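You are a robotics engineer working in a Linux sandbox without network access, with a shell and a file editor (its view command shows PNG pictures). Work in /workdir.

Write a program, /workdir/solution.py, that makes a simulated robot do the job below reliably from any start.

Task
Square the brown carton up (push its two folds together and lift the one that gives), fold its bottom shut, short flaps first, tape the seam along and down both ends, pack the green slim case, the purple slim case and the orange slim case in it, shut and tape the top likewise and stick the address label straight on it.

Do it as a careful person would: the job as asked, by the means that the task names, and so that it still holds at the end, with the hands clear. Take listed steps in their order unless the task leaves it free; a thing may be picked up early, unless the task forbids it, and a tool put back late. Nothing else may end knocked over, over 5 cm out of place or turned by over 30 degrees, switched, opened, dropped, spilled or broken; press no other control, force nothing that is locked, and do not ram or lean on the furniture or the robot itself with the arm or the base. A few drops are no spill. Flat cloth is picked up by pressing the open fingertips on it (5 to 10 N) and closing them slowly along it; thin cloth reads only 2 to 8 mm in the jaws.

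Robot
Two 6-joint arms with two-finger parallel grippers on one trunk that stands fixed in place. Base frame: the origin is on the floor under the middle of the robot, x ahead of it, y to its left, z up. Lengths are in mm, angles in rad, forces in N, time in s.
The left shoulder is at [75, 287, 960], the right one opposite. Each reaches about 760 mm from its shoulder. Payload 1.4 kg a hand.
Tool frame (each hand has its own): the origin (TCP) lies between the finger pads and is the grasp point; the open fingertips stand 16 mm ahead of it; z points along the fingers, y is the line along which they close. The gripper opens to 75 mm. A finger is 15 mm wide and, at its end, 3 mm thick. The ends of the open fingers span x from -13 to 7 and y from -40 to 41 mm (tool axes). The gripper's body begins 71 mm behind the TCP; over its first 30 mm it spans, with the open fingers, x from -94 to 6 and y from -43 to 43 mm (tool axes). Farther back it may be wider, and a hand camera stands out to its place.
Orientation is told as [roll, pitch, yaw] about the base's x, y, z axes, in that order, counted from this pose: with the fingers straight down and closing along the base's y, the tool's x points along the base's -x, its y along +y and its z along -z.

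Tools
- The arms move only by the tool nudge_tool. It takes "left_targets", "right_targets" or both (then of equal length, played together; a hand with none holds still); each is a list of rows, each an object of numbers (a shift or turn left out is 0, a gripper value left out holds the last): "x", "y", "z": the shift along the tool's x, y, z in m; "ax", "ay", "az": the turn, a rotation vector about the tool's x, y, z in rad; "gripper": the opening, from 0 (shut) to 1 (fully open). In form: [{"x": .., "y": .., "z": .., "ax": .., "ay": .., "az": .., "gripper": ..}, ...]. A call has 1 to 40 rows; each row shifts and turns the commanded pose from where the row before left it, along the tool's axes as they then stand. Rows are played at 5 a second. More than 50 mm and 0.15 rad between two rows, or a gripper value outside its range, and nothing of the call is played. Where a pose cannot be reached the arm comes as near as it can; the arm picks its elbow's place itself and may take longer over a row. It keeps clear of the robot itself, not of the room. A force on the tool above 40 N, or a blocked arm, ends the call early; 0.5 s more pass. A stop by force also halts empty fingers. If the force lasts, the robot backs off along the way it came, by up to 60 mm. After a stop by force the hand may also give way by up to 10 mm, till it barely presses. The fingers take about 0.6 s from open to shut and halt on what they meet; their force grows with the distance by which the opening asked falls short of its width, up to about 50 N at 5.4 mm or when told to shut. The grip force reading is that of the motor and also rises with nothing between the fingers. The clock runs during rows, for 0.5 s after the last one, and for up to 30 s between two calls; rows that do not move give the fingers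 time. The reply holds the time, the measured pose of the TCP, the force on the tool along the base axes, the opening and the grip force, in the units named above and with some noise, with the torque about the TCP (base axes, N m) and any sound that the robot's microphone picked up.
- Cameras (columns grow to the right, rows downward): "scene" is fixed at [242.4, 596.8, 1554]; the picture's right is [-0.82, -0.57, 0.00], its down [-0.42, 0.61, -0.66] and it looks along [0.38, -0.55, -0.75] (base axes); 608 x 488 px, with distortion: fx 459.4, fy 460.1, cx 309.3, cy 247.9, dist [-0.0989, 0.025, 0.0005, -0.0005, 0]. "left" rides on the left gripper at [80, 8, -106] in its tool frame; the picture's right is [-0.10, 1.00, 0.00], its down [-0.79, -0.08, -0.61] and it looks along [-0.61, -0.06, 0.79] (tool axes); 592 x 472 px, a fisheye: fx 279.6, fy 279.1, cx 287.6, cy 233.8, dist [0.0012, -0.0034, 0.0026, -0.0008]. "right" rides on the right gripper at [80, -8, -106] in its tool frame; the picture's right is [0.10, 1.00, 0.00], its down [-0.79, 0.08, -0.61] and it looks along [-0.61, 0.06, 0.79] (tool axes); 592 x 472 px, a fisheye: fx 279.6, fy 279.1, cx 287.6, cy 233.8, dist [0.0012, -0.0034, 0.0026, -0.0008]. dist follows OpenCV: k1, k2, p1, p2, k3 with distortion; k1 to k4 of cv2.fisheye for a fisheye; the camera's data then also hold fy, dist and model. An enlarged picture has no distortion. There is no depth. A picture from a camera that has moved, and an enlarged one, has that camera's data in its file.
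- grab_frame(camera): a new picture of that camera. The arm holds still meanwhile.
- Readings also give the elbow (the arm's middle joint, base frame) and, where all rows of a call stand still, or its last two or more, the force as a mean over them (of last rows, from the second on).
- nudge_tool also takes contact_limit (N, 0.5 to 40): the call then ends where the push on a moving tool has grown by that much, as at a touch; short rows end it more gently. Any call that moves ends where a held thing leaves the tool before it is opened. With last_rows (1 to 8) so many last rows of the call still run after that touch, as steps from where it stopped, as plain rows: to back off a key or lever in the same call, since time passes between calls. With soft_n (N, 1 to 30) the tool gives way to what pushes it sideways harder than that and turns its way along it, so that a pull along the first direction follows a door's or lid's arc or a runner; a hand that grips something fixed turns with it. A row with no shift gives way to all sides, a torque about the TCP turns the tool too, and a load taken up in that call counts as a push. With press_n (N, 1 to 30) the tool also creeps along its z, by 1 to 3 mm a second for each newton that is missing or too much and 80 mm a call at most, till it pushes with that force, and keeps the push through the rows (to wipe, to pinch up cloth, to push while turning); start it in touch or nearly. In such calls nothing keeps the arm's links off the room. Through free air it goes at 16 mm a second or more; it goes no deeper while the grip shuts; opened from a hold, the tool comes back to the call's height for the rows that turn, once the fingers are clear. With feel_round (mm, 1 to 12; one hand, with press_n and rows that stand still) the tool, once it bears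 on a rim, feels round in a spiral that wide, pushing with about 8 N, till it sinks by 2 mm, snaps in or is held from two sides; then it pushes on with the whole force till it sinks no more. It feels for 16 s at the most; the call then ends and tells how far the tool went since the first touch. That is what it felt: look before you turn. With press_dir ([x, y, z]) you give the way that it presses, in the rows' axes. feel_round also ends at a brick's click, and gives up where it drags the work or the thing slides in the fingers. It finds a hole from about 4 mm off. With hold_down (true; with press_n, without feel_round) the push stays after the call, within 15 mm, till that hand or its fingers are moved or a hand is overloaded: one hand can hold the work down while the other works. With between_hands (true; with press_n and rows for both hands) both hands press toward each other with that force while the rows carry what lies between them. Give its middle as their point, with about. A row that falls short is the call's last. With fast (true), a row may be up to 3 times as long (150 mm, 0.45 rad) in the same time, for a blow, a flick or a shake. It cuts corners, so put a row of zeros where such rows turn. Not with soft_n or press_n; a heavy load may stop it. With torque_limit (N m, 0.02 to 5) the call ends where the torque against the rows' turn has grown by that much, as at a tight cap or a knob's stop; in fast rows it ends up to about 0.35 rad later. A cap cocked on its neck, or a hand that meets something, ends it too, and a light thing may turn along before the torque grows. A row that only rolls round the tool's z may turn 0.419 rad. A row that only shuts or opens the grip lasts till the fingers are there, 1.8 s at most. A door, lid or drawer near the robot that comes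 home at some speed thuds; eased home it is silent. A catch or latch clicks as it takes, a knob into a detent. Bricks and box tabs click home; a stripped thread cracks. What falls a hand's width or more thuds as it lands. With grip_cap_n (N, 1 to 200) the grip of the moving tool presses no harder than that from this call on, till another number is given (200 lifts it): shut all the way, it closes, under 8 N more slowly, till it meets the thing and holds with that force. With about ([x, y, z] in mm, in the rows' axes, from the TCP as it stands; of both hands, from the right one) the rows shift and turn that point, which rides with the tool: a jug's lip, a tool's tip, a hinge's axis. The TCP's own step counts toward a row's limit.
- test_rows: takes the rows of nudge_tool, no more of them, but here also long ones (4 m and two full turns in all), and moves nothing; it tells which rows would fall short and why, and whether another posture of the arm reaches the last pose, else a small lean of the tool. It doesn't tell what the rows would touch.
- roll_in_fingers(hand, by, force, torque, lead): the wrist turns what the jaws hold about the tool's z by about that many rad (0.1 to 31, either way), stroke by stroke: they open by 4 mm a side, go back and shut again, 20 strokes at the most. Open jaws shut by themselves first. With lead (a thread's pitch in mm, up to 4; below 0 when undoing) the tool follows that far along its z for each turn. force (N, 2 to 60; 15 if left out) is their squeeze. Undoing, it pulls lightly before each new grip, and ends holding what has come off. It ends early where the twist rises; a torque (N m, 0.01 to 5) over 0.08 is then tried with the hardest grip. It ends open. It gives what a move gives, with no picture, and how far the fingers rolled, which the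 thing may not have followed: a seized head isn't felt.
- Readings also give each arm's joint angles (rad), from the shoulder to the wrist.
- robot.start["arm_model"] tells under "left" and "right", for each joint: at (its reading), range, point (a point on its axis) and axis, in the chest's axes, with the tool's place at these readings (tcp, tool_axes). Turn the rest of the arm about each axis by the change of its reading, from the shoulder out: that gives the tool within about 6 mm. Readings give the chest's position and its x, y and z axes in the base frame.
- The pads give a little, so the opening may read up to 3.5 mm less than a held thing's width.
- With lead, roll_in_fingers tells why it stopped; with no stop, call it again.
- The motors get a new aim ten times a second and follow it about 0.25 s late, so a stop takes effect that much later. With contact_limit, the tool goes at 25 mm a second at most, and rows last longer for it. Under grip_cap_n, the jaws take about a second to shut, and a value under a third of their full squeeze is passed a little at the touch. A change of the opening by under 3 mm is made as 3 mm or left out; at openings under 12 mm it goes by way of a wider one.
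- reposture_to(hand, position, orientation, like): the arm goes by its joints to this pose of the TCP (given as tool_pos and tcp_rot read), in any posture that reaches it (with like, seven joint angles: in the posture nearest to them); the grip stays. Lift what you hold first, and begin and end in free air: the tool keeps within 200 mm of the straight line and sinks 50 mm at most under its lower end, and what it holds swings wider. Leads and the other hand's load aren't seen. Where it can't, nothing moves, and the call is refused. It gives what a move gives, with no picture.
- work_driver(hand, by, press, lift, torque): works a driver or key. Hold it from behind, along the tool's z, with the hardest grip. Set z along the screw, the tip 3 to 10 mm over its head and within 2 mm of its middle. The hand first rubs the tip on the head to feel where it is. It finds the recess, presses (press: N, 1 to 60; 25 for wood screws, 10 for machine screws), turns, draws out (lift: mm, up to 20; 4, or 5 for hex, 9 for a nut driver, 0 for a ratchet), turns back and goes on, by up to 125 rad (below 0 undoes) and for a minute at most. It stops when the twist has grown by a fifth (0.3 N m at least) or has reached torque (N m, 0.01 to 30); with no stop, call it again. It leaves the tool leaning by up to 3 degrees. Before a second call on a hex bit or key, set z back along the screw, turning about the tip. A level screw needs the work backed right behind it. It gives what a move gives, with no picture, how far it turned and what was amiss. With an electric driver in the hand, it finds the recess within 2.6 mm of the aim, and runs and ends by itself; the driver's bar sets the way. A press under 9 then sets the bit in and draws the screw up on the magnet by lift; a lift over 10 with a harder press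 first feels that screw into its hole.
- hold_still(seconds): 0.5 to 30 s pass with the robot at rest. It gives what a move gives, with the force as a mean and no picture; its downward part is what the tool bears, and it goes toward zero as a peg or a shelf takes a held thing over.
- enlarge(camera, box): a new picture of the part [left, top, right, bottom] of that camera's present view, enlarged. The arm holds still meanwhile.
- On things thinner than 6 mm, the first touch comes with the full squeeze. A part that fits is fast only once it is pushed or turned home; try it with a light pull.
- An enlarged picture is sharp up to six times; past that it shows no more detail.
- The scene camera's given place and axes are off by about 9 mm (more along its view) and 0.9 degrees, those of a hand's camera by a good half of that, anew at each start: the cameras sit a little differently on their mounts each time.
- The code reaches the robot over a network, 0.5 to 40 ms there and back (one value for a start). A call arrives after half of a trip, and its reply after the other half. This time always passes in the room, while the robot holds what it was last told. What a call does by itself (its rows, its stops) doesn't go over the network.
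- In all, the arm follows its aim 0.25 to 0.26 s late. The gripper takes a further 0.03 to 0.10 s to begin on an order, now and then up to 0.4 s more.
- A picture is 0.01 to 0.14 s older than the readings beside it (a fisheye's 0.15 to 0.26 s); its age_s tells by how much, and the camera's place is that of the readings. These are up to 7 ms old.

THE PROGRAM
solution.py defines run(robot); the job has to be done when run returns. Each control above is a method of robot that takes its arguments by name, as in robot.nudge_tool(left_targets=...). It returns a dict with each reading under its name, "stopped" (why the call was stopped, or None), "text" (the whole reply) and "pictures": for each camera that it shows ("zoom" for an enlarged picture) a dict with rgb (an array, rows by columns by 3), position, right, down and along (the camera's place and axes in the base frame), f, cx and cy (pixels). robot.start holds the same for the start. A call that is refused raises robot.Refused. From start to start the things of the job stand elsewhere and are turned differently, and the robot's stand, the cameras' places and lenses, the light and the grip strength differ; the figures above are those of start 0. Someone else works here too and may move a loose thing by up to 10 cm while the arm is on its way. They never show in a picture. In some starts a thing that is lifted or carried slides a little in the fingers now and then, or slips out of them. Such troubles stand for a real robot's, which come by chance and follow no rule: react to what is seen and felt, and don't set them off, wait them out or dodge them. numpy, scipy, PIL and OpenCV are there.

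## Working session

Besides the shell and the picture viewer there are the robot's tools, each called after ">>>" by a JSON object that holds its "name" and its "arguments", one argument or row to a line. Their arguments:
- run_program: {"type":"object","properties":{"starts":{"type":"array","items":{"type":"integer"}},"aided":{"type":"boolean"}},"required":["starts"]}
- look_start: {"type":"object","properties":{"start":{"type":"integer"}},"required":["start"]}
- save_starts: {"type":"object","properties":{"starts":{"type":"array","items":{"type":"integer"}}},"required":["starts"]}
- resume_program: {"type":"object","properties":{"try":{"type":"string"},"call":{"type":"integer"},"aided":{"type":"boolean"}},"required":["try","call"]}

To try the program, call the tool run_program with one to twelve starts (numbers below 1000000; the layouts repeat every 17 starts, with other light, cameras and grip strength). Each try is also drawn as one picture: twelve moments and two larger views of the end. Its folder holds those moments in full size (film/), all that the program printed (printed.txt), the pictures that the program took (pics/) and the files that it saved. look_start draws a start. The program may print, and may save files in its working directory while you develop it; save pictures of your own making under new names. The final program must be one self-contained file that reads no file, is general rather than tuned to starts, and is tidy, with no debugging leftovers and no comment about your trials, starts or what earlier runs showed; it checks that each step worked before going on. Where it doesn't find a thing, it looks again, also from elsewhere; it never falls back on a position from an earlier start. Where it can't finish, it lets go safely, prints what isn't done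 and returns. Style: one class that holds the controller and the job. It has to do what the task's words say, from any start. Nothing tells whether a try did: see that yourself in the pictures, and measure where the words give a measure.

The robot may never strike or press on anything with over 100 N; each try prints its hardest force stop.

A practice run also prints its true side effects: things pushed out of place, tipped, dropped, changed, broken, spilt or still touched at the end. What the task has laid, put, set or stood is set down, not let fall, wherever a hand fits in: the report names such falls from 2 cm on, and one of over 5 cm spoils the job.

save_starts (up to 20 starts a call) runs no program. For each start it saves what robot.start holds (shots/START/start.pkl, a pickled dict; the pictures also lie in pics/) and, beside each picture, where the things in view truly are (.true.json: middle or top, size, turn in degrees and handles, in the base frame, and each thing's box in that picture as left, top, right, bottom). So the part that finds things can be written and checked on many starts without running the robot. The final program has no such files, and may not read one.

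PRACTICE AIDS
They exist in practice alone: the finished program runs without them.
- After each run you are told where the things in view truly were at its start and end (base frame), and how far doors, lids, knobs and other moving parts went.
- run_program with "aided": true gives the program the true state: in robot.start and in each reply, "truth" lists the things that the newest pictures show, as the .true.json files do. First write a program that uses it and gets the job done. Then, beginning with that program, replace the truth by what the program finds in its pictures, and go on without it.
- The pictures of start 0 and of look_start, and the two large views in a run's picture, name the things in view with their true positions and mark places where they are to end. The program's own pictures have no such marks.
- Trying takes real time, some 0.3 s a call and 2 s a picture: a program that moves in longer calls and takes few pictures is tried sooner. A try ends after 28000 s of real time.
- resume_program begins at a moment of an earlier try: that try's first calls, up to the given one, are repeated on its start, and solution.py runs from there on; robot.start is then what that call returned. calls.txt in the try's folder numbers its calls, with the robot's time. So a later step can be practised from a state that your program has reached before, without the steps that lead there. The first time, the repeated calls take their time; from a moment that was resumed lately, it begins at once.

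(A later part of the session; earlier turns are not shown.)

```bash
cd /workdir; cat src/6_open.py src/7_close.py
```

```text
    # ---- Squaring the carton and standing it up ----

    def take_stock(self):
        """Finds all things, and chooses where between them the carton is worked on."""
        shots = self.looks()
        for name in THINGS:
            self.find(name, shots)
        self.table = self.places['flat carton'][2]
        self.gun_home = self.places['tape gun']
        outlines = {name: np.vstack(THINGS[name][1](*self.places[name])) for name in THINGS}
        right = np.vstack([outlines[name] for name in CASES]
                          + [lying(block((-57, 86), (-60, 60), (0,)), *self.places['address label'])])
        x = np.clip(min(points[:, 0].min() for points in outlines.values()) + 100, 385, 440)
        y = np.clip((right[:, 1] + 157 - .7 * abs(right[:, 0] - x + 32)).max(), 65, 110)
        self.work = vec(x, y, 23 + .09 * (x - 385))
        self.room = right[right[:, 0] < 570, 1].max(initial=-130), outlines['tape gun'][:, 1].min() - 10
        self.packing = vec(max(x - 25, 385), np.clip(self.room[0] + 112, 15, 50), 0)

    @staticmethod
    def tilted(hand, across, tilt, pitch):
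        """Fingers down and closing along `across`, the wrist leaned to the hand's own side and back."""
        ahead = cross(across, UP)
        return turn(across, -pitch) @ leaned(-ahead, across * SIDE[hand] * tilt)

    def drag_flat(self):
        """Slides the flat carton by two fingertips to where there is room at both of its folds."""
        right, left = self.room
        goal = vec(max(self.work[0], 440), min(right + 275, (right + left) / 2 + 10), self.table, 0)

        def tips(place, height=0., force=ZERO):
            middle, ahead, across = axes_of(place)
            middle[2] = self.table + 10 + height
            return {hand: Aim(middle + across * offset - ahead * 35, self.tilted(hand, across, 20, 18), force=force, grip=0)
                    for hand, offset in (('left', 160), ('right', -60))}

        for _ in range(4):
            place = self.find('flat carton')
            if length(place[:2] - goal[:2]) < 14 and abs(place[3]) < 4:
                return
            place = self.come_to(lambda: self.find('flat carton'), lambda found: tips(found, 70))
            self.together(tips(place, 8))
            self.touch(tips(place), -UP, 6)
            starts = {hand: self.point(hand) - aim.p for hand, aim in tips(place).items()}
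            path = [tips(place + share * (goal - place), force=-6 * UP) for share in (.33, .67, 1)]
            pull = {hand: path[-1][hand].p - aim.p for hand, aim in tips(place).items()}
            self.together(*({hand: shifted(aim, starts[hand], force=aim.force + 2.5 * pull[hand] / (length(pull[hand]) + 10))
                             for hand, aim in stage.items()} for stage in path), step=10)
            self.lift_off(*HANDS)
            self.places['flat carton'] = goal
            self.park(*HANDS)
        raise RuntimeError('the flat carton could not be slid into place')

    def lift_off(self, *hands, by=60 * UP):
        """Eases these hands' push where they are and lifts them."""
        eased = {hand: Aim(self.point(hand), self.aim[hand].R, self.aim[hand].at) for hand in hands}
        self.move(**{hand: [aim, shifted(aim, 12 * UP), shifted(aim, by)] for hand, aim in eased.items()}, step=15)

    def square(self):
        """Pushes the two folds together, lifts the right one as it gives, and bends the creases past square."""
        gap = 19
        jig = vec(-1, gap / 2 + 2.2, 16)
        rest = (gap + 4.4) * sin(23)

        def at_folds(place, wide, height=0., squeeze=0., down=0.):
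            middle, _, across = axes_of(place)
            middle[2] = self.table + height
            return {'left': Aim(middle + across * (196 + wide) + UP, self.tilted('left', across, 22, 0), TIP,
                                -across * squeeze - UP * down, 0),
                    'right': Aim(middle - across * (196 + wide) + UP * rest, self.tilted('right', across, 23, 0), jig,
                                 across * squeeze - UP * down, gap)}

        place = self.come_to(lambda: self.find('flat carton'), lambda found: at_folds(found, 12, 70))
        across = axes_of(place)[2]
        self.together(at_folds(place, 12, 10))
        self.settle(*HANDS, within=2.5)
        self.touch(at_folds(place, 12), -UP, 3)
        floor = {hand: self.point(hand)[2] - aim.p[2] for hand, aim in at_folds(place, 0).items()}
        self.together({hand: shifted(aim, UP * floor[hand]) for hand, aim in at_folds(place, -2, 0, 4, 3).items()}, step=5)
        self.table += np.mean(list(floor.values()))
        left, right = self.point('left'), self.point('right')
        self.require(abs((left - right) @ across - 392) < 12, 'the fingertips missed the folds')
        for squeeze in (9, 16):
            self.move(**{hand: shifted(self.aim[hand], p=p, force=-SIDE[hand] * squeeze * across - 4 * UP)
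                         for hand, p in zip(HANDS, (left, right))})
            self.require((self.point('left') - self.point('right')) @ across > 355, 'a fingertip slipped off its fold')
        crease = (left + right) / 2 - 25 * across
        crease[2] = right[2] - 6
        slide = np.clip(self.room[0] + 155, 75, 110) + 85 - crease[1]

        def opened(angle, rocked, squeeze, left_tilt, right_tilt, slid):
            """The folds of the carton opened by `angle` and rocked to the right about its lower crease."""
            origin = crease + across * slide * slid
            a = origin + 217 * (across * cos(rocked) + UP * sin(rocked))
            c = origin + 168 * (UP * sin(angle - rocked) - across * cos(angle - rocked))
            c[2] = max(c[2], right[2])
            force = unit(c - a) * squeeze
            pitches = range(0, 50, 5) if angle > 20 else (0,)
            return {'left': self.roomiest('left', [Aim(a, self.tilted('left', across, left_tilt, pitch), TIP,
                                                       force - UP * (1 if rocked else 3)) for pitch in pitches]),
                    'right': self.roomiest('right', [Aim(c, self.tilted('right', across, right_tilt, pitch), jig,
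                                                         -force - UP * (rocked > 0)) for pitch in pitches])}

        self.together(opened(8, 0, 16, 22, 23, 0), opened(15, 0, 15, 22, 28, 0), opened(25, 0, 12, 22, 35, 0), step=7)
        self.require(self.point('right')[2] > right[2] + 25 and min(length(self.push(hand)) for hand in HANDS) > 5,
                     'the fold did not rise')
        self.together(*(opened(*stage) for stage in ((40, 8, 8, 30, 42, .1), (60, 24, 6, 45, 50, .3), (90, 38, 4.5, 55, 55, .6),
                                                     (110, 45, 4, 60, 58, .8), (128, 50, 4, 62, 60, 1))), step=10)
        self.call('hold_still', seconds=22)
        self.together(opened(108, 46, 1.5, 60, 55, 1), opened(106, 75, 1.5, 52, 45, 1), opened(102, 100, 1, 45, 38, 1), step=10)
        left, right = (self.aim[hand]._replace(force=ZERO) for hand in HANDS)
        self.move([shifted(left, 25 * (across + UP)), shifted(left, 130 * across + 30 * UP, R=self.tilted('left', across, 45, 25))],
                  [shifted(right, 5 * UP - 15 * across), shifted(right, 90 * UP - 50 * across)], step=12)
        self.park(*HANDS)
        self.places['tube'] = vec(*(crease + across * (slide - 85))[:2], self.table, place[3], 0, 0, 0, 0)
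        self.require(abs(self.find_tube()[5]) < 14, 'the carton did not stay square')

    def find_tube(self):
        self.places['tube'] = self.follow(tube_shape, [self.places['tube']], TUBE_STEPS)
        return self.places['tube']

    def lies_open(self, lower):
        """Whether the carton lies on a short wall, with its far flaps at this angle."""
        x, y, _, angle = self.places.get('carton', self.places['tube'])[:4]
        guesses = [vec(x + ahead, y, self.table, angle, lower, 0, 0, 0) for ahead in (0, 80)]
        place = self.match(tube_shape, guesses, TUBE_STEPS, self.looks())
        if place is not None:
            self.places['tube'] = place
        return place is not None

    def stand_up(self):
        """Takes the lying carton by the long flaps that face the robot and raises them in two strokes."""
        lower = self.places['tube'][4]
        middle = 52.3 if lower else 136.5

        def start(place):
            foot, ahead, across = axes_of(place)
            return vec(*(foot - 127 * ahead + 168 * sin(place[5]) * across)[:2], place[3])

        def ends(x, y, angle, raised, pitch, up=0., back=0., wide=0., grip=None):
            """Both hands at the long flaps' ends, the carton being raised from lying (0) to standing (90)."""
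            end, ahead, across = axes_of((x, y, self.table + up + (middle + 126) * sin(raised) + 168 * cos(raised), angle))
            end -= back * (ahead * cos(raised) - UP * sin(raised))
            return {hand: Aim(end + SIDE[hand] * across * (86 + wide - 76 * sin(bent) * (1 - raised / 90)),
                              leaned(-ahead, (pitch - 90) * ahead), ZERO, grip=grip)
                    for hand, bent in zip(HANDS, self.places['tube'][6:])}

        first = start(self.come_to(self.find_tube, lambda found: ends(*start(found), 0, 40, 45, 32, 44, 44)))
        last = vec(self.work[0] + 45, max(self.work[1], 60), 6)
        half = vec(first[0] + 27, first[1], first[2] / 2)
        self.together(ends(*first, 0, 31, back=31))
        self.settle(*HANDS, within=2.5)
        self.together(ends(*first, 0, 31), step=12)
        self.grip_flaps(*HANDS)
        self.together(*(ends(*(first + share * (half - first)), 37 * share, 31 + 35 * share, up)
                        for share, up in ((.33, 5), (.67, 8), (1, 0))), step=15)
        for hand in HANDS:
            self.grip([hand], 16)
            self.go(hand, ends(*half, 37, 8)[hand])
            self.grip_flaps(hand)
        self.together(*(ends(*(half + share * (last - half)), 37 + 53 * share, 8 + 51 * share, up)
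                        for share, up in ((.33, 10), (.67, 12), (1, 12), (1, -2))), step=15)
        self.grip(HANDS, 40)
        self.together(ends(*last, 90, 48, back=50))
        self.park(*HANDS)
        self.places['carton'] = vec(last[0] - 55, last[1] - 6, self.table + middle, last[2], lower, 0, 0, 0, 0)

    def set_up(self):
        if 'tube' not in self.places:
            self.drag_flat()
            self.square()
        if 'carton' not in self.places or self.lies_open(0):
            self.stand_up()
        self.find_carton()

    def grip_flaps(self, *hands):
        self.grip(hands, 0, 20)
        self.require(all(self.opening(hand) > 1 for hand in hands), 'a hand missed its flap')

    def carry(self, to):
        """Takes the standing carton by its long flaps to this place and heading."""

        def ends(place, up=0., grip=None):
            middle, u, v = axes_of(place)
            tops = {hand: middle - 15 * u + SIDE[hand] * v * (86 - 74 * sin(bent)) + UP * (50.5 + 74 * cos(bent) + up)
                    for hand, bent in zip(HANDS, place[7:])}
            return {hand: Aim(top, leaned(-u, -35 * u), ZERO, grip=grip) for hand, top in tops.items()}

        for _ in range(3):
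            place = self.find_carton()
            if length(place[:2] - to[:2]) < 14 and abs(place[3] - to[2]) < 4:
                return
            place = self.come_to(self.find_carton, lambda found: ends(found, 65, 44))
            goal = np.r_[to[:2], place[2], to[2], place[4:]]
            self.together(ends(place, 35), ends(place), step=12)
            self.grip_flaps(*HANDS)
            self.together(ends(place, 10), *(ends(place + share * (goal - place), 10) for share in (.33, .67, 1)), step=12)
            self.settle(*HANDS, within=3)
            self.together(ends(goal, -1), step=6)
            self.grip(HANDS, 40)
            self.together(ends(goal, 60))
            self.park(*HANDS)
            self.places['carton'] = goal
        raise RuntimeError('the carton could not be set in its place')

    # ---- Folding the flaps shut ----

    def box(self):
        return axes_of(self.places['carton'])

    def find_carton(self, *flaps, cameras=CAMERAS):
        """Follows the standing carton, whose upper flaps are as before, or else at one of these sets of angles."""
        guesses = [np.r_[self.places['carton'][:5], angles] for angles in flaps or [self.places['carton'][5:]]]
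        self.places['carton'] = self.follow(standing_shape, guesses, STANDING_STEPS, cameras)
        return self.places['carton']

    @staticmethod
    def skid(way, rise, swing=0., roll=0.):
        """Tool axes with which the fingers' sloping edge climbs from their tips toward `way` by `rise`."""
        edge = unit(way * cos(rise) + UP * sin(rise) + cross(UP, way) * np.tan(np.radians(swing)))
        side = unit(cross(UP, edge))
        return turn(edge, roll) @ np.column_stack([edge, side, cross(edge, side)]) @ np.array([SKID, Y, cross(SKID, Y)])

    def on_flap(self, flap, angle, lift=None, twist=None):
        """The fingers' sloping edge presses on the edge of a flap folded by `angle`, or hovers over it by `lift`."""
        middle, u, v = self.box()
        inward, away, high = {'far': (-u, 108, 47), 'near': (u, 108, 47), 'left': (-v, 86, 50.5), 'right': (v, 86, 50.5)}[flap]
        angles, *columns = np.transpose(FOLDS[flap])
        offset, rise, swing, roll, reach, force = (np.interp(angle, angles, column) for column in columns)
        side, face = cross(UP, inward), UP * sin(angle) - inward * cos(angle)
        hinge = middle - inward * away + UP * high + side * offset
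        R = self.skid(-v if flap == 'right' else inward, rise, swing + (self.twists[flap] if twist is None else twist), roll)
        tip = 86 * (UP * cos(angle) + inward * sin(angle)) + 2 * face - reach * R @ SKID
        tip -= side * (tip @ side) / 2
        if flap != 'right':
            tip += face * max(0, 2 - tip @ face)
        return Aim(hinge + tip + UP * (lift or 0), R, HEEL, -UP * force * (lift is None), 0)

    def fold(self, hand, flap, end, start=0):
        """Comes down on a flap's edge and folds it to this angle."""
        self.twists[flap] = max((0, -4, 4, -8, 8, -12, -16), key=lambda twist: min(
            .15, *(self.slack(hand, self.on_flap(flap, angle, twist=twist)) for angle, *_ in FOLDS[flap])))
        self.go(hand, self.on_flap(flap, start, 40), by_joints=True)
        self.go(hand, self.on_flap(flap, start, 8))
        self.settle(hand, within=3)
        self.go(hand, self.on_flap(flap, start, 0), self.on_flap(flap, start), step=8)
        self.fold_on(hand, flap, start, end)

    def fold_on(self, hand, flap, start, end):
        """Follows the flap's arc stage by stage, and presses harder wherever the flap stays behind."""
        extra = 0.
        for angle in np.linspace(start, end, (end - start) // 12 + 2):
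            aim = self.on_flap(flap, angle)
            for _ in range(4):
                self.go(hand, shifted(aim, force=aim.force - extra * UP), step=8)
                behind = self.point(hand)[2] - aim.p[2]
                extra = np.clip(extra + .25 * (behind - 5), 0, 8)
                if behind < 10:
                    break
            self.require(behind < 16, f'the {flap} flap did not fold')

    def fold_short_flaps(self):
        """Folds both short flaps, and the right long one over them to keep them down."""
        left, right = self.find_carton()[7:]
        self.fold('left', 'far', 110)
        self.call('hold_still', seconds=10)
        middle, u, v = self.box()
        self.go('left', *(self.on_flap('far', angle, 8) for angle in (95, 80, 60)),
                Aim(middle + 175 * UP + 40 * (v - u), leaned(v, 25 * v - 20 * u)))
        self.find_carton((62, 0, left, right))
        self.fold('left', 'near', 105)
        self.find_carton((105, 125, left, right), cameras=('scene', 'right'))
        self.fold('right', 'right', 44)
        middle, u, v = self.box()
        self.go('left', shifted(self.on_flap('near', 105, 0), 125 * UP + 42 * v), step=12)
        self.park('left')
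        self.find_carton((85, 85, left, 38), cameras=('scene', 'left'))
        self.fold_on('right', 'right', 44, 88)
        self.go('right', self.on_flap('right', 60, 15), self.on_flap('right', 30, 30))
        self.find_carton((86, 88, left, 45))

    def fold_last_flap(self):
        """Folds the left long flap, which takes the right one along; the right hand stays on the seam."""
        bent = int(min(self.places['carton'][7], 88))
        self.fold('right', 'left', 90, bent if bent > 15 else 0)
        self.find_carton((90, 90, 90, 85), cameras=('scene', 'left'))

    def hold_seam(self):
        """Draws the right hand back till it only just spans the seam, while the left one pins the flap that it leaves."""
        middle, u, v = self.box()
        pin = Aim(middle - 60 * u + 28 * v + 52.5 * UP, leaned(u + v, 35 * v - 30 * u))
        self.go('left', shifted(pin, 60 * UP + 70 * v - 20 * u), by_joints=True)
        self.touch({'left': shifted(pin, 12 * UP)}, -UP, 10)
        seat = shifted(self.aim['right'], p=self.point('right'), force=-3 * UP)
        goal = middle + 12 * u + 20 * v + UP * (seat.p[2] - middle[2])
        self.go('right', seat, shifted(seat, p=goal, force=2.5 * unit(goal - seat.p) - 3 * UP), step=8)
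        self.go('right', shifted(seat, p=np.r_[self.point('right')[:2], goal[2]], force=-11 * UP))
        self.lift_off('left', by=50 * UP + 90 * v - 30 * u)
        self.park('left')
        self.find_carton((90, 90, 90, 85), cameras=('scene', 'left'))
```

```bash
cd /workdir; cat src/8_tape.py src/92_job.py
```

```text
    # ---- Taping ----

    @staticmethod
    def on_handle(place, along, height=0., grip=None, head_first=True):
        """The left hand on the lying gun's handle, with its camera or its back toward the gun's head."""
        origin, ahead, _ = axes_of(place)
        return Aim(origin + along * ahead + UP * (25 + height), leaned(ahead if head_first else -ahead), ZERO, grip=grip)

    def take_gun(self, along, head_first):
        """Grips the lying gun's handle and tells where the gun lay."""

        def find():
            return np.r_[self.find('tape gun', free=('left',))[:2], self.table, self.places['tape gun'][3]]

        place = self.come_to(find, lambda found: {'left': self.on_handle(found, along, 110, 60, head_first)})
        self.go('left', self.on_handle(place, along, 35, 60, head_first))
        self.settle('left', within=2)
        self.go('left', self.on_handle(place, along, 0, 60, head_first), step=12)
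        self.settle('left', within=2)
        self.grip(['left'], 0)
        self.require(17 < self.opening('left') < 27, 'the hand missed the handle of the tape gun')
        return place

    def slide_gun(self, goal):
        """Slides the gun on the table to another place and heading."""
        for _ in range(3):
            place = self.find('tape gun')
            if length(place[:2] - goal[:2]) < 25 and abs(place[3] - goal[3]) < 10:
                return
            place = self.take_gun(20, False)
            goal = np.r_[goal[:2], self.table, goal[3]]
            self.go('left', *(self.on_handle(place + share * (goal - place), 20, 2, head_first=False) for share in (.33, .67, 1)),
                    step=12, swing=4)
            self.settle('left', within=4)
            self.let_gun_go(goal)
        raise RuntimeError('the tape gun could not be slid into place')

    def let_gun_go(self, place):
        self.places['tape gun'], self.held['left'] = place, None
        self.aim_here('left')
        self.grip(['left'], 60)
        self.go('left', shifted(self.aim['left'], 110 * UP))
        self.park('left')

    def gun_rest(self):
        """Where the gun lies between uses, turned so that the left hand can take it head first."""
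        return vec(self.work[0] + 10, 335, self.table, 100)

    def turn_gun(self):
        self.slide_gun(self.gun_rest())

    def fetch_gun(self):
        place = self.take_gun(46, True)
        self.held['left'], self.roller_at, self.aside = 'tape gun', ROLLER, 0.
        self.go('left', self.on_handle(place, 46, 130), step=15)

    def lay_gun_down(self):
        place = self.gun_rest()
        self.go('left', self.on_handle(place, 46, 150), by_joints=True)
        self.go('left', self.on_handle(place, 46, 25), step=15)
        self.held['left'] = None
        self.go('left', self.on_handle(place, 46, 0), step=6)
        self.let_gun_go(place)

    def check_gun(self):
        """Sees by its hub how the gun sits in the fingers, and so where its roller is."""
        shot = dict(self.look('left'), screens=[])
        p, R = forward('left', self.joints('left'))
        slid, quality = fit([shot], 'red', lambda *slid: [(HUB + slid) @ R.T + p], ZERO, (4, 2, 4), 70)
        self.require(quality > .8 and (abs(slid) < (25, 10, 9)).all(), 'the tape gun slipped in the fingers')
        aim, self.roller_at = self.aim['left'], ROLLER + slid * (1, 0, 1.5)
        self.aim['left'] = shifted(aim, aim.R @ (self.roller_at - aim.at), at=self.roller_at)

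    def roller(self, along, high, lean=0., aside=0.):
        """The gun's roller at this place over the seam, its handle leaning ahead by `lean`."""
        middle, u, v = self.box()
        x = -UP * cos(lean) - u * sin(lean)
        return Aim(middle + along * u + (self.aside + aside) * v + UP * (52.5 + high),
                   np.column_stack([x, cross(-v, x), -v]), self.roller_at)

    def roll(self, aim, normal, force):
        """Rolls on to the aim, pressing on the face with this outward normal, while the right hand holds against it.

        Tells whether tape was heard to unroll.
        """
        here, drag, heard = self.point('left'), self.push('left'), len(self.sounds)
        self.require(abs((here - aim.p) @ normal) < 22, 'the roller lost the carton')
        drag = .9 * (drag - normal * (drag @ normal))
        self.aim['left'] = shifted(self.aim['left'], normal * ((here - self.aim['left'].p) @ normal))
        self.move(shifted(aim, normal * ((here - aim.p) @ normal), force=drag * min(1, 4 / length(drag)) - force * normal),
                  self.braced(.8 * force * normal), step=8, swing=3.5)
        return any('rip' in sound for sound in self.sounds[heard:])

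    def lay(self, normal, force, *stations):
        """Rolls through the stations; where the tape stays silent, goes back and tries a little to either side."""
        last = 0
        for self.aside in self.aside + vec(0, 9, -9):
            since = self.roller(*stations[last]).p
            for i in range(last, len(stations)):
                if self.roll(self.roller(*stations[i]), normal, force):
                    last, since = i, self.point('left')
                elif length(cross(self.point('left') - since, normal)) > 30:
                    break
            else:
                return
            for station in stations[i], stations[max(last - 1, 0)]:
                self.roll(self.roller(*station), normal, 1.5)
            last = max(last - 1, 0)
        raise RuntimeError('the tape did not take')

    def braced(self, against=ZERO):
        return shifted(self.aim['right'], force=self.aim['right'].force * UP + against * (1, 1, 0))

    def on_carton(self, hand):
        """The hand's point along the seam, across it and over the top."""
        middle, u, v = self.box()
        return (self.point(hand) - middle - 52.5 * UP) @ np.column_stack([u, v, UP])

    def tape_near_end(self):
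        """Sets the roller on the near end and rolls it up to the edge."""
        u = self.box()[1]
        self.go('left', self.roller(-120, 70, aside=200), by_joints=True)
        self.check_gun()
        self.go('left', self.roller(-155, 40, aside=70), self.roller(-155, -20), self.roller(-150, -53))
        self.settle('left', within=2.5)
        self.touch({'left': self.roller(-132, -53)}, u, 3, 34)
        self.lay(-u, 7, (-125, -53), (-125, -35), (-125, -16))
        self.roll(self.roller(-125, -14), -u, 1)

    def tape_seam(self):
        """Rolls along the seam; the right hand makes way once the tape holds the flaps."""
        _, u, v = self.box()
        self.move([self.roller(-125, 40), self.roller(-90, 40), self.roller(-90, 22)], self.braced(), step=10)
        self.check_gun()
        self.settle('left', within=3)
        self.go('left', self.roller(-90, 6), step=6)
        self.roll(self.roller(-90, 12), UP, 4)
        self.lay(UP, 9, (-90, 12), (-74, 12), (-58, 12))
        self.lift_off('right', by=40 * UP - 130 * v + 15 * u)
        self.lay(UP, 9, *((along, 12) for along in range(-50, 31, 20)), (50, 12, 10), (65, 12, 26), (78, 12, 42), (88, 12, 52))
        self.hook()

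    def hook(self):
        """Sets both fingers of the right hand over the near edge, as a stop for the carton."""

        def over_edge(height, grip):
            middle, u, _ = self.box()
            return self.roomiest('right', [Aim(middle - 113.5 * u + (52.5 + height) * UP, leaned(-u, -pitch * u),
                                               HEEL + 24 * SKID, grip=grip) for pitch in range(0, 30, 5)], .1)

        self.go('right', shifted(over_edge(60, 0), -70 * self.box()[2]), over_edge(60, 0), rest=2)
        self.places['carton'] = (self.places['carton'] + self.find_carton(SHUT, cameras=('right',))) / 2
        self.go('right', over_edge(40, 64), over_edge(15, 64), step=12)
        self.touch({'right': over_edge(10, 64)}, -UP, 6, 34)

    def tape_far_end(self):
        """Rolls over the far edge and down that end, where leaning the gun back cuts the tape."""
        u = self.box()[1]
        self.check_gun()
        for along in range(96, 130, 5):
            if self.on_carton('left')[2] > 0:
                self.roll(self.roller(along, 12, 52), UP, 9)
        self.go('left', self.roller(135, -15, 52), step=6)
        self.settle('left', within=3)
        self.go('left', self.roller(119, -15, 52), step=4)
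        for _ in range(5):
            self.roll(self.roller(125, -15, 52), u, 2.5)
            if abs(self.on_carton('left')[2] + 15) < 5:
                break
        self.lay(u, 7, *((125, high, 52) for high in (-15, -26, -37, -48, -60)))
        for lean in (45, 38, 30):
            self.roll(self.roller(125, -60, lean), u, 5)

    def leave_far_end(self):
        v = self.box()[2]
        self.move([self.roller(160, -55, 40), self.roller(175, 30, 5)], self.braced())
        self.lift_off('right', by=80 * UP - 60 * v)
        self.park('right')
        self.go('left', self.roller(0, 70), self.roller(-100, 70, aside=150))

    def check_tape(self):
        """Looks at the seam and at both ends, and tells whether all of them are taped."""
        self.find_carton(SHUT)
        middle, u, v = self.box()
        top, shots = middle + 52.5 * UP, [self.look('scene')]
        for hand in HANDS:
            out = SIDE[hand] * (u + .5 * v)
            aim = Aim(top + SIDE[hand] * (130 * u + 100 * v) + 20 * UP, leaned(out, 10 * SIDE[hand] * v))
            self.go(hand, shifted(aim, 60 * UP), by_joints=True)
            self.go(hand, aim, rest=2)
            shots.append(self.look(hand))
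            self.retreat(hand)
            self.park(hand)
        return all(len(face) > 1 and face.min() > .12 for face in tape_shown(shots, top, u, v))

    def seal(self):
        """Folds the upper flaps shut and tapes them, from whatever state they are in."""
        self.turn_gun()
        left, right = self.find_carton(OPEN, (60, 60, 0, 0), (88, 88, 47, 47), SHUT)[7:]
        if min(left, right) > 75 and self.check_tape():
            return
        if max(left, right) < 25:
            self.carry(self.work)
            self.fold_short_flaps()
        self.fold_last_flap()
        self.hold_seam()
        self.fetch_gun()
        self.tape_near_end()
        self.tape_seam()
        self.tape_far_end()
        self.leave_far_end()
        self.lay_gun_down()
        self.require(self.check_tape(), 'the tape has a gap')

    # ---- The job ----

    def let_go(self):
        """Sets down or releases what the hands hold, and takes them clear."""
        for hand in HANDS:
            if self.opening(hand) < 12 and self.held[hand] != 'address label':
                self.held[hand] = None
        self.move(**{hand: Aim(self.point(hand), self.aim[hand].R, self.aim[hand].at,
                               grip=None if self.held[hand] else self.opening(hand) + 12) for hand in HANDS}, rest=4)
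        if 'carton' in self.places and tuple(self.places['carton'][4:7]) == (90, 0, 0):
            self.leave_carton()
        if self.held['left']:
            self.go('left', shifted(self.aim['left'], 60 * UP + 15 * Y), shifted(self.aim['left'], 130 * UP + 100 * Y), step=15)
        self.retreat('right')
        if self.held['left']:
            self.park('right')
            self.lay_gun_down()
        self.retreat('left')
        self.park('left')
        if self.held['right'] in CASES:
            self.put_case_back(self.held['right'])
        elif self.held['right']:
            self.put_label_back()
        self.held['right'] = None
        self.park('right')

    def attempt(self, step, tries=4):
        """Does a step, and after each trouble lets go and begins it anew. Tells whether it got done."""
        for _ in range(tries):
            try:
                step()
                return True
            except RuntimeError as trouble:
                print(f'Trouble: {trouble}.')
            for _ in range(3):
                try:
                    self.let_go()
                    break
                except RuntimeError as trouble:
                    print(f'Trouble in letting go: {trouble}.')
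        return False

    def steps(self):
        return {'calibrating the cameras': self.calibrate, 'finding the things': self.take_stock,
                'squaring the carton up': self.set_up, 'shutting and taping the bottom': self.seal,
                'turning the carton over': self.set_upright, 'packing the cases': self.pack,
                'shutting and taping the top': self.seal, 'sticking the label on': self.label}

    def run(self):
        undone = self.steps()
        for name, step in self.steps().items():
            if not self.attempt(step):
                break
            del undone[name]
        if self.gun_home is not None and not self.attempt(lambda: self.slide_gun(self.gun_home)):
            undone['putting the tape gun back'] = None
        print('Not done: ' + ', '.join(undone) + '.' if undone else 'The carton is packed, taped and labelled.')


def run(robot):
    CartonJob(robot).run()
```

```bash
cd /workdir; cat src/90_pack.py src/91_label.py; cat dev/h.py
```

```text
    # ---- Turning the carton over and packing it ----

    def turn_over(self):
        """Pinches the long walls under the carton's centre of weight and lifts, so that it swings onto its bottom."""

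        def pinched(place, along, height, wide=0., force=0.):
            spot, u, v = axes_of((*place[:2], self.table + height, place[2]))
            return {hand: Aim(spot + along * u + (90 + wide) * SIDE[hand] * v,
                              self.tilted(hand, v, 43, pitch) @ turn(UP, -SIDE[hand] * 10), TIP, -force * SIDE[hand] * v, 0)
                    for hand, pitch in zip(HANDS, (5, 35))}

        first = self.come_to(lambda: self.find_carton(SHUT)[[0, 1, 3]], lambda found: pinched(found, -16, 200, 55))
        last = self.packing
        self.together(pinched(first, -16, 102, 30), pinched(first, -16, 102, 10))
        self.settle(*HANDS, within=2.5)
        self.together(pinched(first, -16, 102, 0, 2), pinched(first, -16, 102, 0, 9), step=5)
        self.require(abs(length(self.point('left') - self.point('right')) - 180) < 12, 'the fingertips missed the walls')
        for height in (130, 160, 190):
            self.together(pinched(first, -16, height, 0, 9), step=8, rest=2)
            self.require(length(self.point('left') - self.point('right')) > 168, 'the fingertips slid off the walls')
        self.together(pinched((first + last) / 2, -22, 190, 0, 9), pinched(last, -30, 180, 0, 9), step=8, swing=3, rest=4)
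        self.together(*(pinched(last, along, height, 0, 9) for along, height in ((-30, 135), (-8, 112), (16, 84))), step=6)
        self.together(pinched(last, 16, 86, 0, 1), pinched(last, 16, 95, 35), pinched(last, 0, 210, 60), step=15)
        self.park(*HANDS)
        self.places['carton'] = vec(*last[:2], self.table + 52.3, last[2], 90, 0, 0, 0, 0)

    def tape_is_up(self):
        middle, u, v = self.box()
        seam = tape_shown([self.look('scene')], np.r_[middle[:2], self.table + 189], u, v)[1]
        return len(seam) > 3 and np.median(seam) > .4

    def set_upright(self):
        """Turns the carton onto its taped bottom, from whichever side it stands or lies on."""
        if not self.lies_open(90):
            self.places['carton'][[2, 4]] = self.table + 136.5, 0
            self.find_carton(SHUT)
            if self.tape_is_up():
                self.turn_over()
        if self.lies_open(90):
            self.stand_up()
        self.places['carton'][[2, 4]] = self.table + 52.3, 90
        self.find_carton(OPEN)
        self.require(not self.tape_is_up(), 'the carton did not turn over')

    def on_case(self, place, height=0., grip=None):
        """The right hand on a lying case, leaned toward its shoulder no more than it has to be."""
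        middle, ahead, _ = axes_of(place)
        middle[2] = self.table + 16 + height
        back = unit((60 - middle[0], -300 - middle[1], 0))
        ahead *= np.sign(ahead @ (.6 * back - Y))
        return self.roomiest('right', [Aim(middle + 22 * ahead, leaned(ahead, lean * back), TIP, grip=grip)
                                       for lean in range(0, 40, 2)], .05)

    def in_carton(self, aside, height, grip=None):
        """The right hand's fingertips at this height over the table, its body clear of the carton's flaps."""
        middle, u, v = self.box()
        pitch, ahead = (np.interp(height, (70, 120, 170, 220), column) for column in ((-2, 3, 13, 20), (-7, -2, 8, 8)))
        middle[2] = self.table + height
        lean = np.interp(aside, (-36, -10, 10, 38), (12, 0, 0, -7))
        return self.roomiest('right', [Aim(middle + ahead * u + aside * v, leaned(-u, lean * v - (pitch + more) * u), grip=grip)
                                       for more in range(0, 16, 2)], .03)

    def take_case(self, name):
        place = self.come_to(lambda: self.find(name), lambda found: {'right': self.on_case(found, 110, 68)})
        self.go('right', self.on_case(place, 35, 68))
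        self.settle('right', within=2)
        self.go('right', self.on_case(place, 0, 68), step=12)
        self.settle('right', within=2.5)
        self.grip(['right'], 0, 25)
        self.require(45 < self.opening('right') < 58, f'the hand missed the {name}')
        self.held['right'] = name
        self.go('right', self.on_case(place, 30), self.on_case(place, 90), step=15)

    def put_case_back(self, name):
        place = self.places[name]
        self.go('right', self.on_case(place, 120), by_joints=True)
        self.go('right', self.on_case(place, 25), self.on_case(place, -2), step=10)
        self.grip(['right'], 68)
        self.go('right', self.on_case(place, 110))

    def put_case(self, name, aside):
        """Lowers the held case to the carton's floor and lets it go."""
        _, u, v = self.box()
        self.go('right', shifted(self.in_carton(0, 255), -200 * v - 40 * u), by_joints=True)
        earlier = self.places['carton']
        if (abs(self.find_carton(cameras=('scene', 'left')) - earlier)[:4] < (8, 8, 1, 3)).all():
            self.places['carton'] = earlier
        self.go('right', *(self.in_carton(aside, height) for height in (255, 220, 170, 120, 80)), step=15)
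        self.settle('right', within=1.5)
        for nudge in (0, 5, -5, 10, -10):
            self.go('right', self.in_carton(aside + nudge, 55), self.in_carton(aside + nudge, 21), step=6)
            if self.point('right')[2] < self.table + 38:
                break
        self.require(self.point('right')[2] < self.table + 38, f'the {name} did not reach the floor')
        self.held['right'] = None
        self.aim_here('right')
        self.grip(['right'], 62 if len(self.packed) < 2 else 56)
        self.leave_carton()

    def leave_carton(self):
        """Takes the right hand up out of the carton, if it is in it."""
        along, aside, _ = self.on_carton('right')
        heights = [height for height in (62, 120, 170, 220) if self.table + height > self.point('right')[2]]
        if abs(along) < 100 and abs(aside) < 75 and heights:
            self.go('right', *(self.in_carton(aside, height, None if self.held['right'] or height < 100 else 0)
                               for height in heights), step=14)

    def look_inside(self):
        """Notes which cases lie on the carton's floor, and how far to the left of its middle."""
        self.go('right', self.in_carton(0, 255, 0), by_joints=True)
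        self.go('right', self.in_carton(0, 225), rest=2)
        shot, (middle, u, v) = self.look('right'), self.box()
        floor, self.packed = self.table + 7, {}
        starts = [np.r_[(middle + 15 * u + aside * v)[:2], floor, self.places['carton'][3]] for aside in (-55, 0, 55)]
        for name in CASES:
            place, quality = max((fit([shot], THINGS[name][0], case_shape, start, (8, 8, 5, 4), 130) for start in starts),
                                 key=lambda found: found[1])
            if quality > .5 and abs((place[:3] - middle) @ v) < 75:
                self.require(place[2] < floor + 22, f'the {name} does not lie on the floor of the carton')
                self.packed[name] = (place[:3] - middle) @ v
        return sorted(self.packed.values())

    def spread_cases(self, aside):
        """Opens the fingers between the two packed cases, so that the third one fits there."""
        self.go('right', *(self.in_carton(aside, height, 0) for height in (170, 120, 55)))
        self.settle('right', within=2)
        self.go('right', self.in_carton(aside, 19), step=8)
        self.require(self.point('right')[2] < self.table + 34, 'the fingers found no gap between the cases')
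        self.go('right', *(self.in_carton(0, 21, opening) for opening in (20, 35, 48, 56)), rest=4)
        self.grip(['right'], 45)
        self.leave_carton()

    def pack(self):
        """Lays a case along each long wall and the third one between them."""
        self.carry(self.packing)
        for _ in range(7):
            taken = self.look_inside()
            if len(taken) == 3:
                return self.park('right')
            if len(taken) == 2 and taken[1] - taken[0] < 111:
                self.spread_cases(np.mean(taken))
                continue
            name = next(name for name in CASES if name not in self.packed)
            self.park('right')
            self.take_case(name)
            self.put_case(name, np.mean(taken) if len(taken) == 2 else -36 if taken and taken[0] > 0 else 38)
        raise RuntimeError('the cases did not all go in')

    # ---- Labelling ----

    @staticmethod
    def pinch(p, ahead, pitch, grip=None):
        """The right hand's fingertips at p, one above the other, pointing ahead and down by `pitch`."""
        z, x = ahead * cos(pitch) - UP * sin(pitch), cross(ahead, UP)
        return Aim(p, np.column_stack([x, cross(z, x), z]), grip=grip)

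    def at_feeder(self, back, up, pitch=20, grip=None):
        """The right hand at the end of the label that stands out from its feeder."""
        middle, ahead, _ = axes_of(self.places['address label'])
        middle[2] = self.table + 75 + up
        return self.pinch(middle - (42 + back) * ahead, ahead, pitch, grip)

    def on_label(self, along, aside, height):
        middle, u, v = self.box()
        return Aim(middle + along * u + (43 + aside) * v + (52.5 + height) * UP, leaned(v, 15 * v - 8 * u), grip=0)

    def take_label(self):
        """Pinches the label's free end and peels it off."""
        self.come_to(lambda: self.find('address label'), lambda _: {'right': self.at_feeder(40, 60, 45, 30)})
        self.go('right', self.at_feeder(35, 8, 25))
        self.settle('right', within=2)
        self.go('right', self.at_feeder(0, 0), step=10)
        self.settle('right', within=2)
        self.grip(['right'], 0)
        self.held['right'] = 'address label'
        self.go('right', *(self.at_feeder(*stage) for stage in ((0, 12), (5, 40, 25), (15, 80, 30), (25, 130, 30))), step=8)

    def put_label_back(self):
        self.go('right', self.at_feeder(0, 130, 30), by_joints=True)
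        self.go('right', self.at_feeder(0, 50, 25), self.at_feeder(0, 4), step=8)
        self.grip(['right'], 20)
        self.go('right', self.at_feeder(40, 4), self.at_feeder(40, 130, 45), step=10)

    def lay_label(self):
        """Sees how the label sits in the fingers, and lays it along the seam on the left flap, far end first."""
        aside = along = twist = 0.

        def over_place(back, height, grip=None):
            middle, u, v = self.box()
            aim = self.pinch(middle - (42 + back) * u + 43 * v + (52.5 + height) * UP, u, 30, grip)
            return aim._replace(R=aim.R @ turn(Y, -twist), at=TIP + (aside, 0, along))

        self.find_carton(SHUT, cameras=('scene', 'left'))
        self.go('right', shifted(over_place(0, 115), -130 * self.box()[2]), over_place(0, 95))
        self.find_carton(cameras=('scene', 'left'))
        p, R = forward('right', self.joints('right'))
        (aside, along, twist), quality = fit([self.look('scene')], 'white', lambda *sits: [held_label(*sits) @ R.T + p],
                                             ZERO, (4, 4, 3), 110)
        if quality < .5:
            self.held['right'] = None
            raise RuntimeError('the label is not in the fingers')
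        self.go('right', over_place(-12, 80))
        self.settle('right', within=1.5)
        self.go('right', over_place(-14, 58), over_place(-4, 35), over_place(0, 14), step=8)
        self.go('left', self.on_label(35, 30, 70), by_joints=True)
        self.touch({'left': self.on_label(35, 0, 10)}, -UP, 6)
        self.go('right', over_place(0, 19, 14), rest=4)
        self.held['right'], self.labelled = None, True
        self.go('right', over_place(15, 16), over_place(40, 16), step=6)
        self.go('right', over_place(50, 60), shifted(over_place(30, 120), -120 * self.box()[2]))
        self.lift_off('left')
        self.park('right')

    def press_label(self):
        """Presses the label down all over, from its middle line outward."""
        self.go('left', self.on_label(35, 0, 60), by_joints=True)
        self.touch({'left': self.on_label(35, 0, 10)}, -UP, 6)
        top = self.on_carton('left')[2]
        self.lift_off('left', by=15 * UP)
        for aside, way in (0, -1), (-26, 1), (26, -1):
            dabs = [self.on_label(way * along, aside, top) for along in (-45, -22, 0, 22, 45)]
            self.go('left', *(shifted(dab, up * UP, force=-force * UP) for dab in dabs
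                              for up, force in ((12, 0), (0, 0), (0, 7), (0, 7), (0, 0), (12, 0))), step=12)
        self.retreat('left')
        self.park('left')

    def label_is_on(self):
        """Looks whether the label lies on the carton's top, in line with its edges."""
        carton = self.find_carton(SHUT)
        middle, u, v = self.box()
        start = np.r_[middle + 43 * v - 22.5 * UP, carton[3]]
        place, quality = fit(self.looks(), 'white', label_shape, start, (10, 10, 0, 3), 130)
        return quality > .6 and abs(place[3] - carton[3]) < 8 and (abs((place[:3] - middle) @ np.c_[u, v]) < (56, 54)).all()

    def label(self):
        if not self.labelled:
            self.take_label()
            self.lay_label()
        self.press_label()
        self.require(self.label_is_on(), 'the label does not lie straight on the carton')
"""dev harness: logging, pictures, truth, checkpoints"""
import sys,os,pickle,copy,inspect,time,traceback
sys.path[:0]=['/workdir','/workdir/dev']
_src=''.join(open(f).read() for f in sorted(__import__('glob').glob('/workdir/src/[0-9]*.py')))
open('core_used.py','w').write(_src); sys.path.insert(0,os.getcwd()); sys.dont_write_bytecode=True
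from core_used import *
np.set_printoptions(precision=1,suppress=True,linewidth=200)
def I(v): return str(np.round(np.asarray(v,float)).astype(int).tolist()).replace(' ','')
SKIP=('robot','lf','tf')
class Dev(CartonJob):
    def __init__(s,robot,resume=None):
        s.n=0; s.lf=open('log.txt','w'); s.tf=open('trace.txt','w'); s.truth={}; s.fresh={}
        CartonJob.__init__(s,robot); s.note(robot.start)
        if resume:
            t,c=resume; d=pickle.load(open(f'/workdir/runs/{t}/ck{c}.pk','rb')); s.__dict__.update(d); s.reading.update({k:v for k,v in robot.start.items() if k!='pictures'})
            for f in d.get('extra',{}): pass
    def note(s,r):
        if r.get('truth') is not None:
            s.fresh={t['name']:t for t in r['truth']}; s.truth.update(s.fresh)
    def log(s,*a): print(*a,file=s.lf,flush=True); print('==',*a,file=s.tf,flush=True)
    def ck(s,tag=''):
        pickle.dump({k:v for k,v in s.__dict__.items() if k not in SKIP},open(f'ck{s.n}.pk','wb')); s.log('CK',s.n,tag,'t%.0f'%s.reading['clock'])
    def call(s,control,**k):
        r=CartonJob.call(s,control,**k); s.n+=1; s.note(r)
        for l in r['text'].split('\n'):
            if not l.startswith(('clock','stops so','left_','right_','chest','left joints','right joints')) and l.strip() and control!='grab_frame': (s.log if not l.startswith('heard') else lambda *a:print(*a,file=s.tf))('  #%d>>'%s.n,l[:170])
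        return r
    def where(s):
        return '<'.join(f'{f.function}:{f.lineno}' for f in inspect.stack(0)[2:6] if f.function not in('go','together','move','grip','run','<module>','look','where'))[:60]
    def move(s,left=None,right=None,**k):
        try: CartonJob.move(s,left,right,**k)
        finally:
            for h,w in zip(HANDS,(left,right)):
                if w:
                    a=s.aim[h]; R=forward(h,s.joints(h))[1]
                    print(f"#{s.n} t{s.reading['clock']:.0f} {s.where()} {h[0]} p{I(s.point(h))} e{I(s.point(h)-a.p)} r{I(np.degrees(rotvec(R@a.R.T)))} F{I(s.push(h))} g{s.opening(h):.0f} m{s.slack(h,a):.2f}",file=s.tf,flush=True)
    def look(s,camera,name=None):
        shot=CartonJob.look(s,camera); nm=f'p{s.n:03d}_{name or camera}'
        if not getattr(s,'nopics',0):
            cv2.imwrite(nm+'.png',shot['rgb'][:,:,::-1]); pickle.dump(dict(shot,truth=s.fresh,where=s.where()),open(nm+'.pkl','wb'))
        return shot
    def T(s,name=''): return s.truth[('brown carton '+name).strip()]
    def flaps(s,end='bottom'): return ' '.join('%s%.0f'%(n[0],s.truth.get(f'brown carton {n} {end} flap',{'now':-99})['now']) for n in('left','right','front','back'))+' sq%.0f'%s.T('left wall')['now']
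    def spot(s,name,shots,near=None):
        p=CartonJob.spot(s,name,shots,near); tn={'flat carton':'brown carton','tape gun':'red tape gun'}.get(name,name.replace(' case',' slim case')); t=s.truth.get(tn); o=''
        if t and p is not None:
            c=vec(*t['centre']); yaw=t['yaw']
            if name=='flat carton': c=c+turn(UP,yaw)@vec(85,0,0)
            if name=='tape gun': c=c+turn(UP,yaw)@vec(-91,-16,0)
            if name in('flat carton','address label'): yaw+=90
            o='d'+I([*(p[:2]-c[:2]),(p[3]-yaw+90)%180-90])
        print('spot',name,None if p is None else I(p),o,'q%.2f'%QL[-1],file=s.tf if p is not None else s.lf,flush=True); return p
    def match(s,shape,g,*a,**k):
        p=CartonJob.match(s,shape,g,*a,**k); print('follow#%d'%s.n,shape.__name__,None if p is None else I(p),'q',np.round(QL[-len(g):],2).tolist(),'l',np.round(LL[-len(g):],2).tolist(),s.tru(),file=s.tf if p is not None or 'lies_open' in s.where() else s.lf,flush=True); return p
    def tru(s):
        try:
            f,k,l,r=(vec(*s.T(n)['centre']) for n in('','back wall','left wall','right wall')); c=(f+k+l+r)/4; v=f-k; v*=np.sign(v[1])
            return 'TRUE '+I([*c,heading(v)-90])+' B '+s.flaps()+' T '+s.flaps('top')[:-5]
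        except KeyError: return 'TRUE ?'
import core_used as _C
QL=[0];LL=[0]; _fit,_lo=_C.fit,_C.leftover
def _f(*a,**k):
    r=_fit(*a,**k); QL.append(float(r[1])); return r
def _l(*a,**k):
    r=_lo(*a,**k); LL.append(float(r)); return r
_C.fit,_C.leftover=_f,_l
def steps(s,*names):
    for n in names:
        getattr(s,n)(); s.ck(n+' '+s.tru())
def go(robot,fn,resume=None,cls=Dev):
    s=cls(robot,resume)
    try: fn(s)
    except Exception as e: s.log('EXC',repr(e),[f'{f.name}:{f.lineno}' for f in traceback.extract_tb(e.__traceback__)[1:]]); print('EXC',repr(e)[:150])
def auto(robot,plan,redo=0,cls=Dev):
    """plan: list of step names or callables; a resumed run goes on after the step of its checkpoint"""
    import glob
    res=None
    if robot.start['clock']>1:
        c=[]
        for f in sorted(glob.glob('/workdir/runs/*/ck*.pk'))[::-1][:400]:
            try: d=pickle.load(open(f,'rb')); r=d['reading']
            except Exception: continue
            c.append((abs(r['clock']-robot.start['clock'])/10+sum(length(vec(*r[h+'_tool_pos'])-robot.start[h+'_tool_pos']) for h in HANDS),len(c),f,d['n']))
        e,_,f,n=min(c); res=f.split('/')[-2],n
    def main(s):
        if res: s.log('resumed',res,'%.2f'%e)
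        k=plan.count(0)
        for i,st in list(enumerate(plan))[k:]:
            s.nopics=st=='calibrate'
            if isinstance(st,str): n,*a=st.split(':'); getattr(s,n)(*a)
            else: st(s)
            s.stage=i+1; s.ck((st if isinstance(st,str) else st.__name__)+' '+s.tru())
    go(robot,main,res,cls)
def _fo(s,hand,flap,a,b,_f=CartonJob.fold_on):
    try: _f(s,hand,flap,a,b)
    finally:
        if s.truth: s.note(s.call('grab_frame',camera='scene')); print('   ',flap,b,'tw',s.twists[flap],s.tru(),file=s.tf)
Dev.fold_on=_fo
def _ro(s,aim,n,f,_f=CartonJob.roll):
    k=len(s.sounds); r=_f(s,aim,n,f); c,u,v=s.box(); B=np.c_[u,v,UP]
    print('    roll',I((s.point('left')-c-52.5*UP)@B),I(s.push('left')@B),I((s.point('right')-c-52.5*UP)@B),[x[7:] for x in s.sounds[k:]],file=s.tf); return r
Dev.roll=_ro
def inhand(s):
    if not s.truth: return
    s.looks(('scene','left')); t=s.fresh.get('red tape gun')
    if t:
        p,R=forward('left',s.joints('left')); s.log('gun centre',I((vec(*t['centre'])-p)@R),'(45,-16,0) handle',[I((vec(*h)-p)@R) for h in t.get('handles',[])],'(-46,0,0) w',s.opening('left'))
def unfold(s,shot,name):
    m,u,v=s.box(); top=m+52.5*UP; o=[]
    for c,a,hl in((top-113.5*u-50*UP,UP,50),(top,u,114),(top+113.5*u-50*UP,-UP,50)):
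        g=plane(c,a,v,hl,88,1); o.append(np.dstack([sample(shot,shot['rgb'][:,:,k].astype(np.float32),g) for k in(2,1,0)]))
    cv2.imwrite(name+'.png',np.hstack(o).astype(np.uint8))
def chk(s):
    s.find_carton((90,90,90,90)); m,u,v=s.box(); top=m+52.5*UP
    unfold(s,s.look('scene'),'u0')
    a=Aim(top+135*u+100*v+20*UP,leaned(u+.5*v,10*v)); s.go('left',shifted(a,60*UP),by_joints=True); s.go('left',a,rest=2); unfold(s,s.look('left'),'u1'); s.retreat('left'); s.park('left')
    a=Aim(top-125*u-100*v+20*UP,leaned(-u-.5*v,-10*v)); s.go('right',shifted(a,60*UP),by_joints=True); s.go('right',a,rest=2); unfold(s,s.look('right'),'u2'); s.retreat('right'); s.park('right')

def _cg(s,_f=CartonJob.check_gun):
    try: _f(s)
    finally: print('    gun',np.round(s.roller_at-ROLLER,1),'q%.2f'%QL[-1],file=s.tf)
Dev.check_gun=_cg

def _w(name,ck=True):
    f=getattr(Dev,name)
    def g(s,*a,**k):
        s.nopics=name=='calibrate'
        try: r=f(s,*a,**k)
        except RuntimeError as e:
            if not getattr(e,'seen',0): e.seen=1; s.log('ERR #%d'%s.n,e,[f'{x.name}:{x.lineno}' for x in traceback.extract_tb(e.__traceback__)[1:] if x.name not in('g','require')],s.tru())
            raise
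        if ck: s.ck(name+('' if r is None else '='+str(r))+' '+s.tru())
        else: print('--',name,r,file=s.tf)
        return r
    setattr(Dev,name,g)
for _n in 'calibrate set_up seal set_upright pack label let_go'.split(): _w(_n)
for _n in 'take_stock drag_flat square stand_up carry slide_gun fold_short_flaps hold_seam tape_near_end tape_seam tape_far_end lay_gun_down check_tape turn_over look_inside take_case put_case take_label lay_label label_is_on tape_is_up'.split(): _w(_n,False)
def full(robot,first=0,pre=None,last=99):
    """the whole job, or from step `first` of a resumed run"""
    def job(s):
        if pre: pre(s)
        st=s.steps(); s.steps=lambda:dict(list(st.items())[first:last]); 
        try: s.run()
        finally: del s.steps
    auto(robot,[job] if not first else [0,job])
SKIP=SKIP+('steps',)
```

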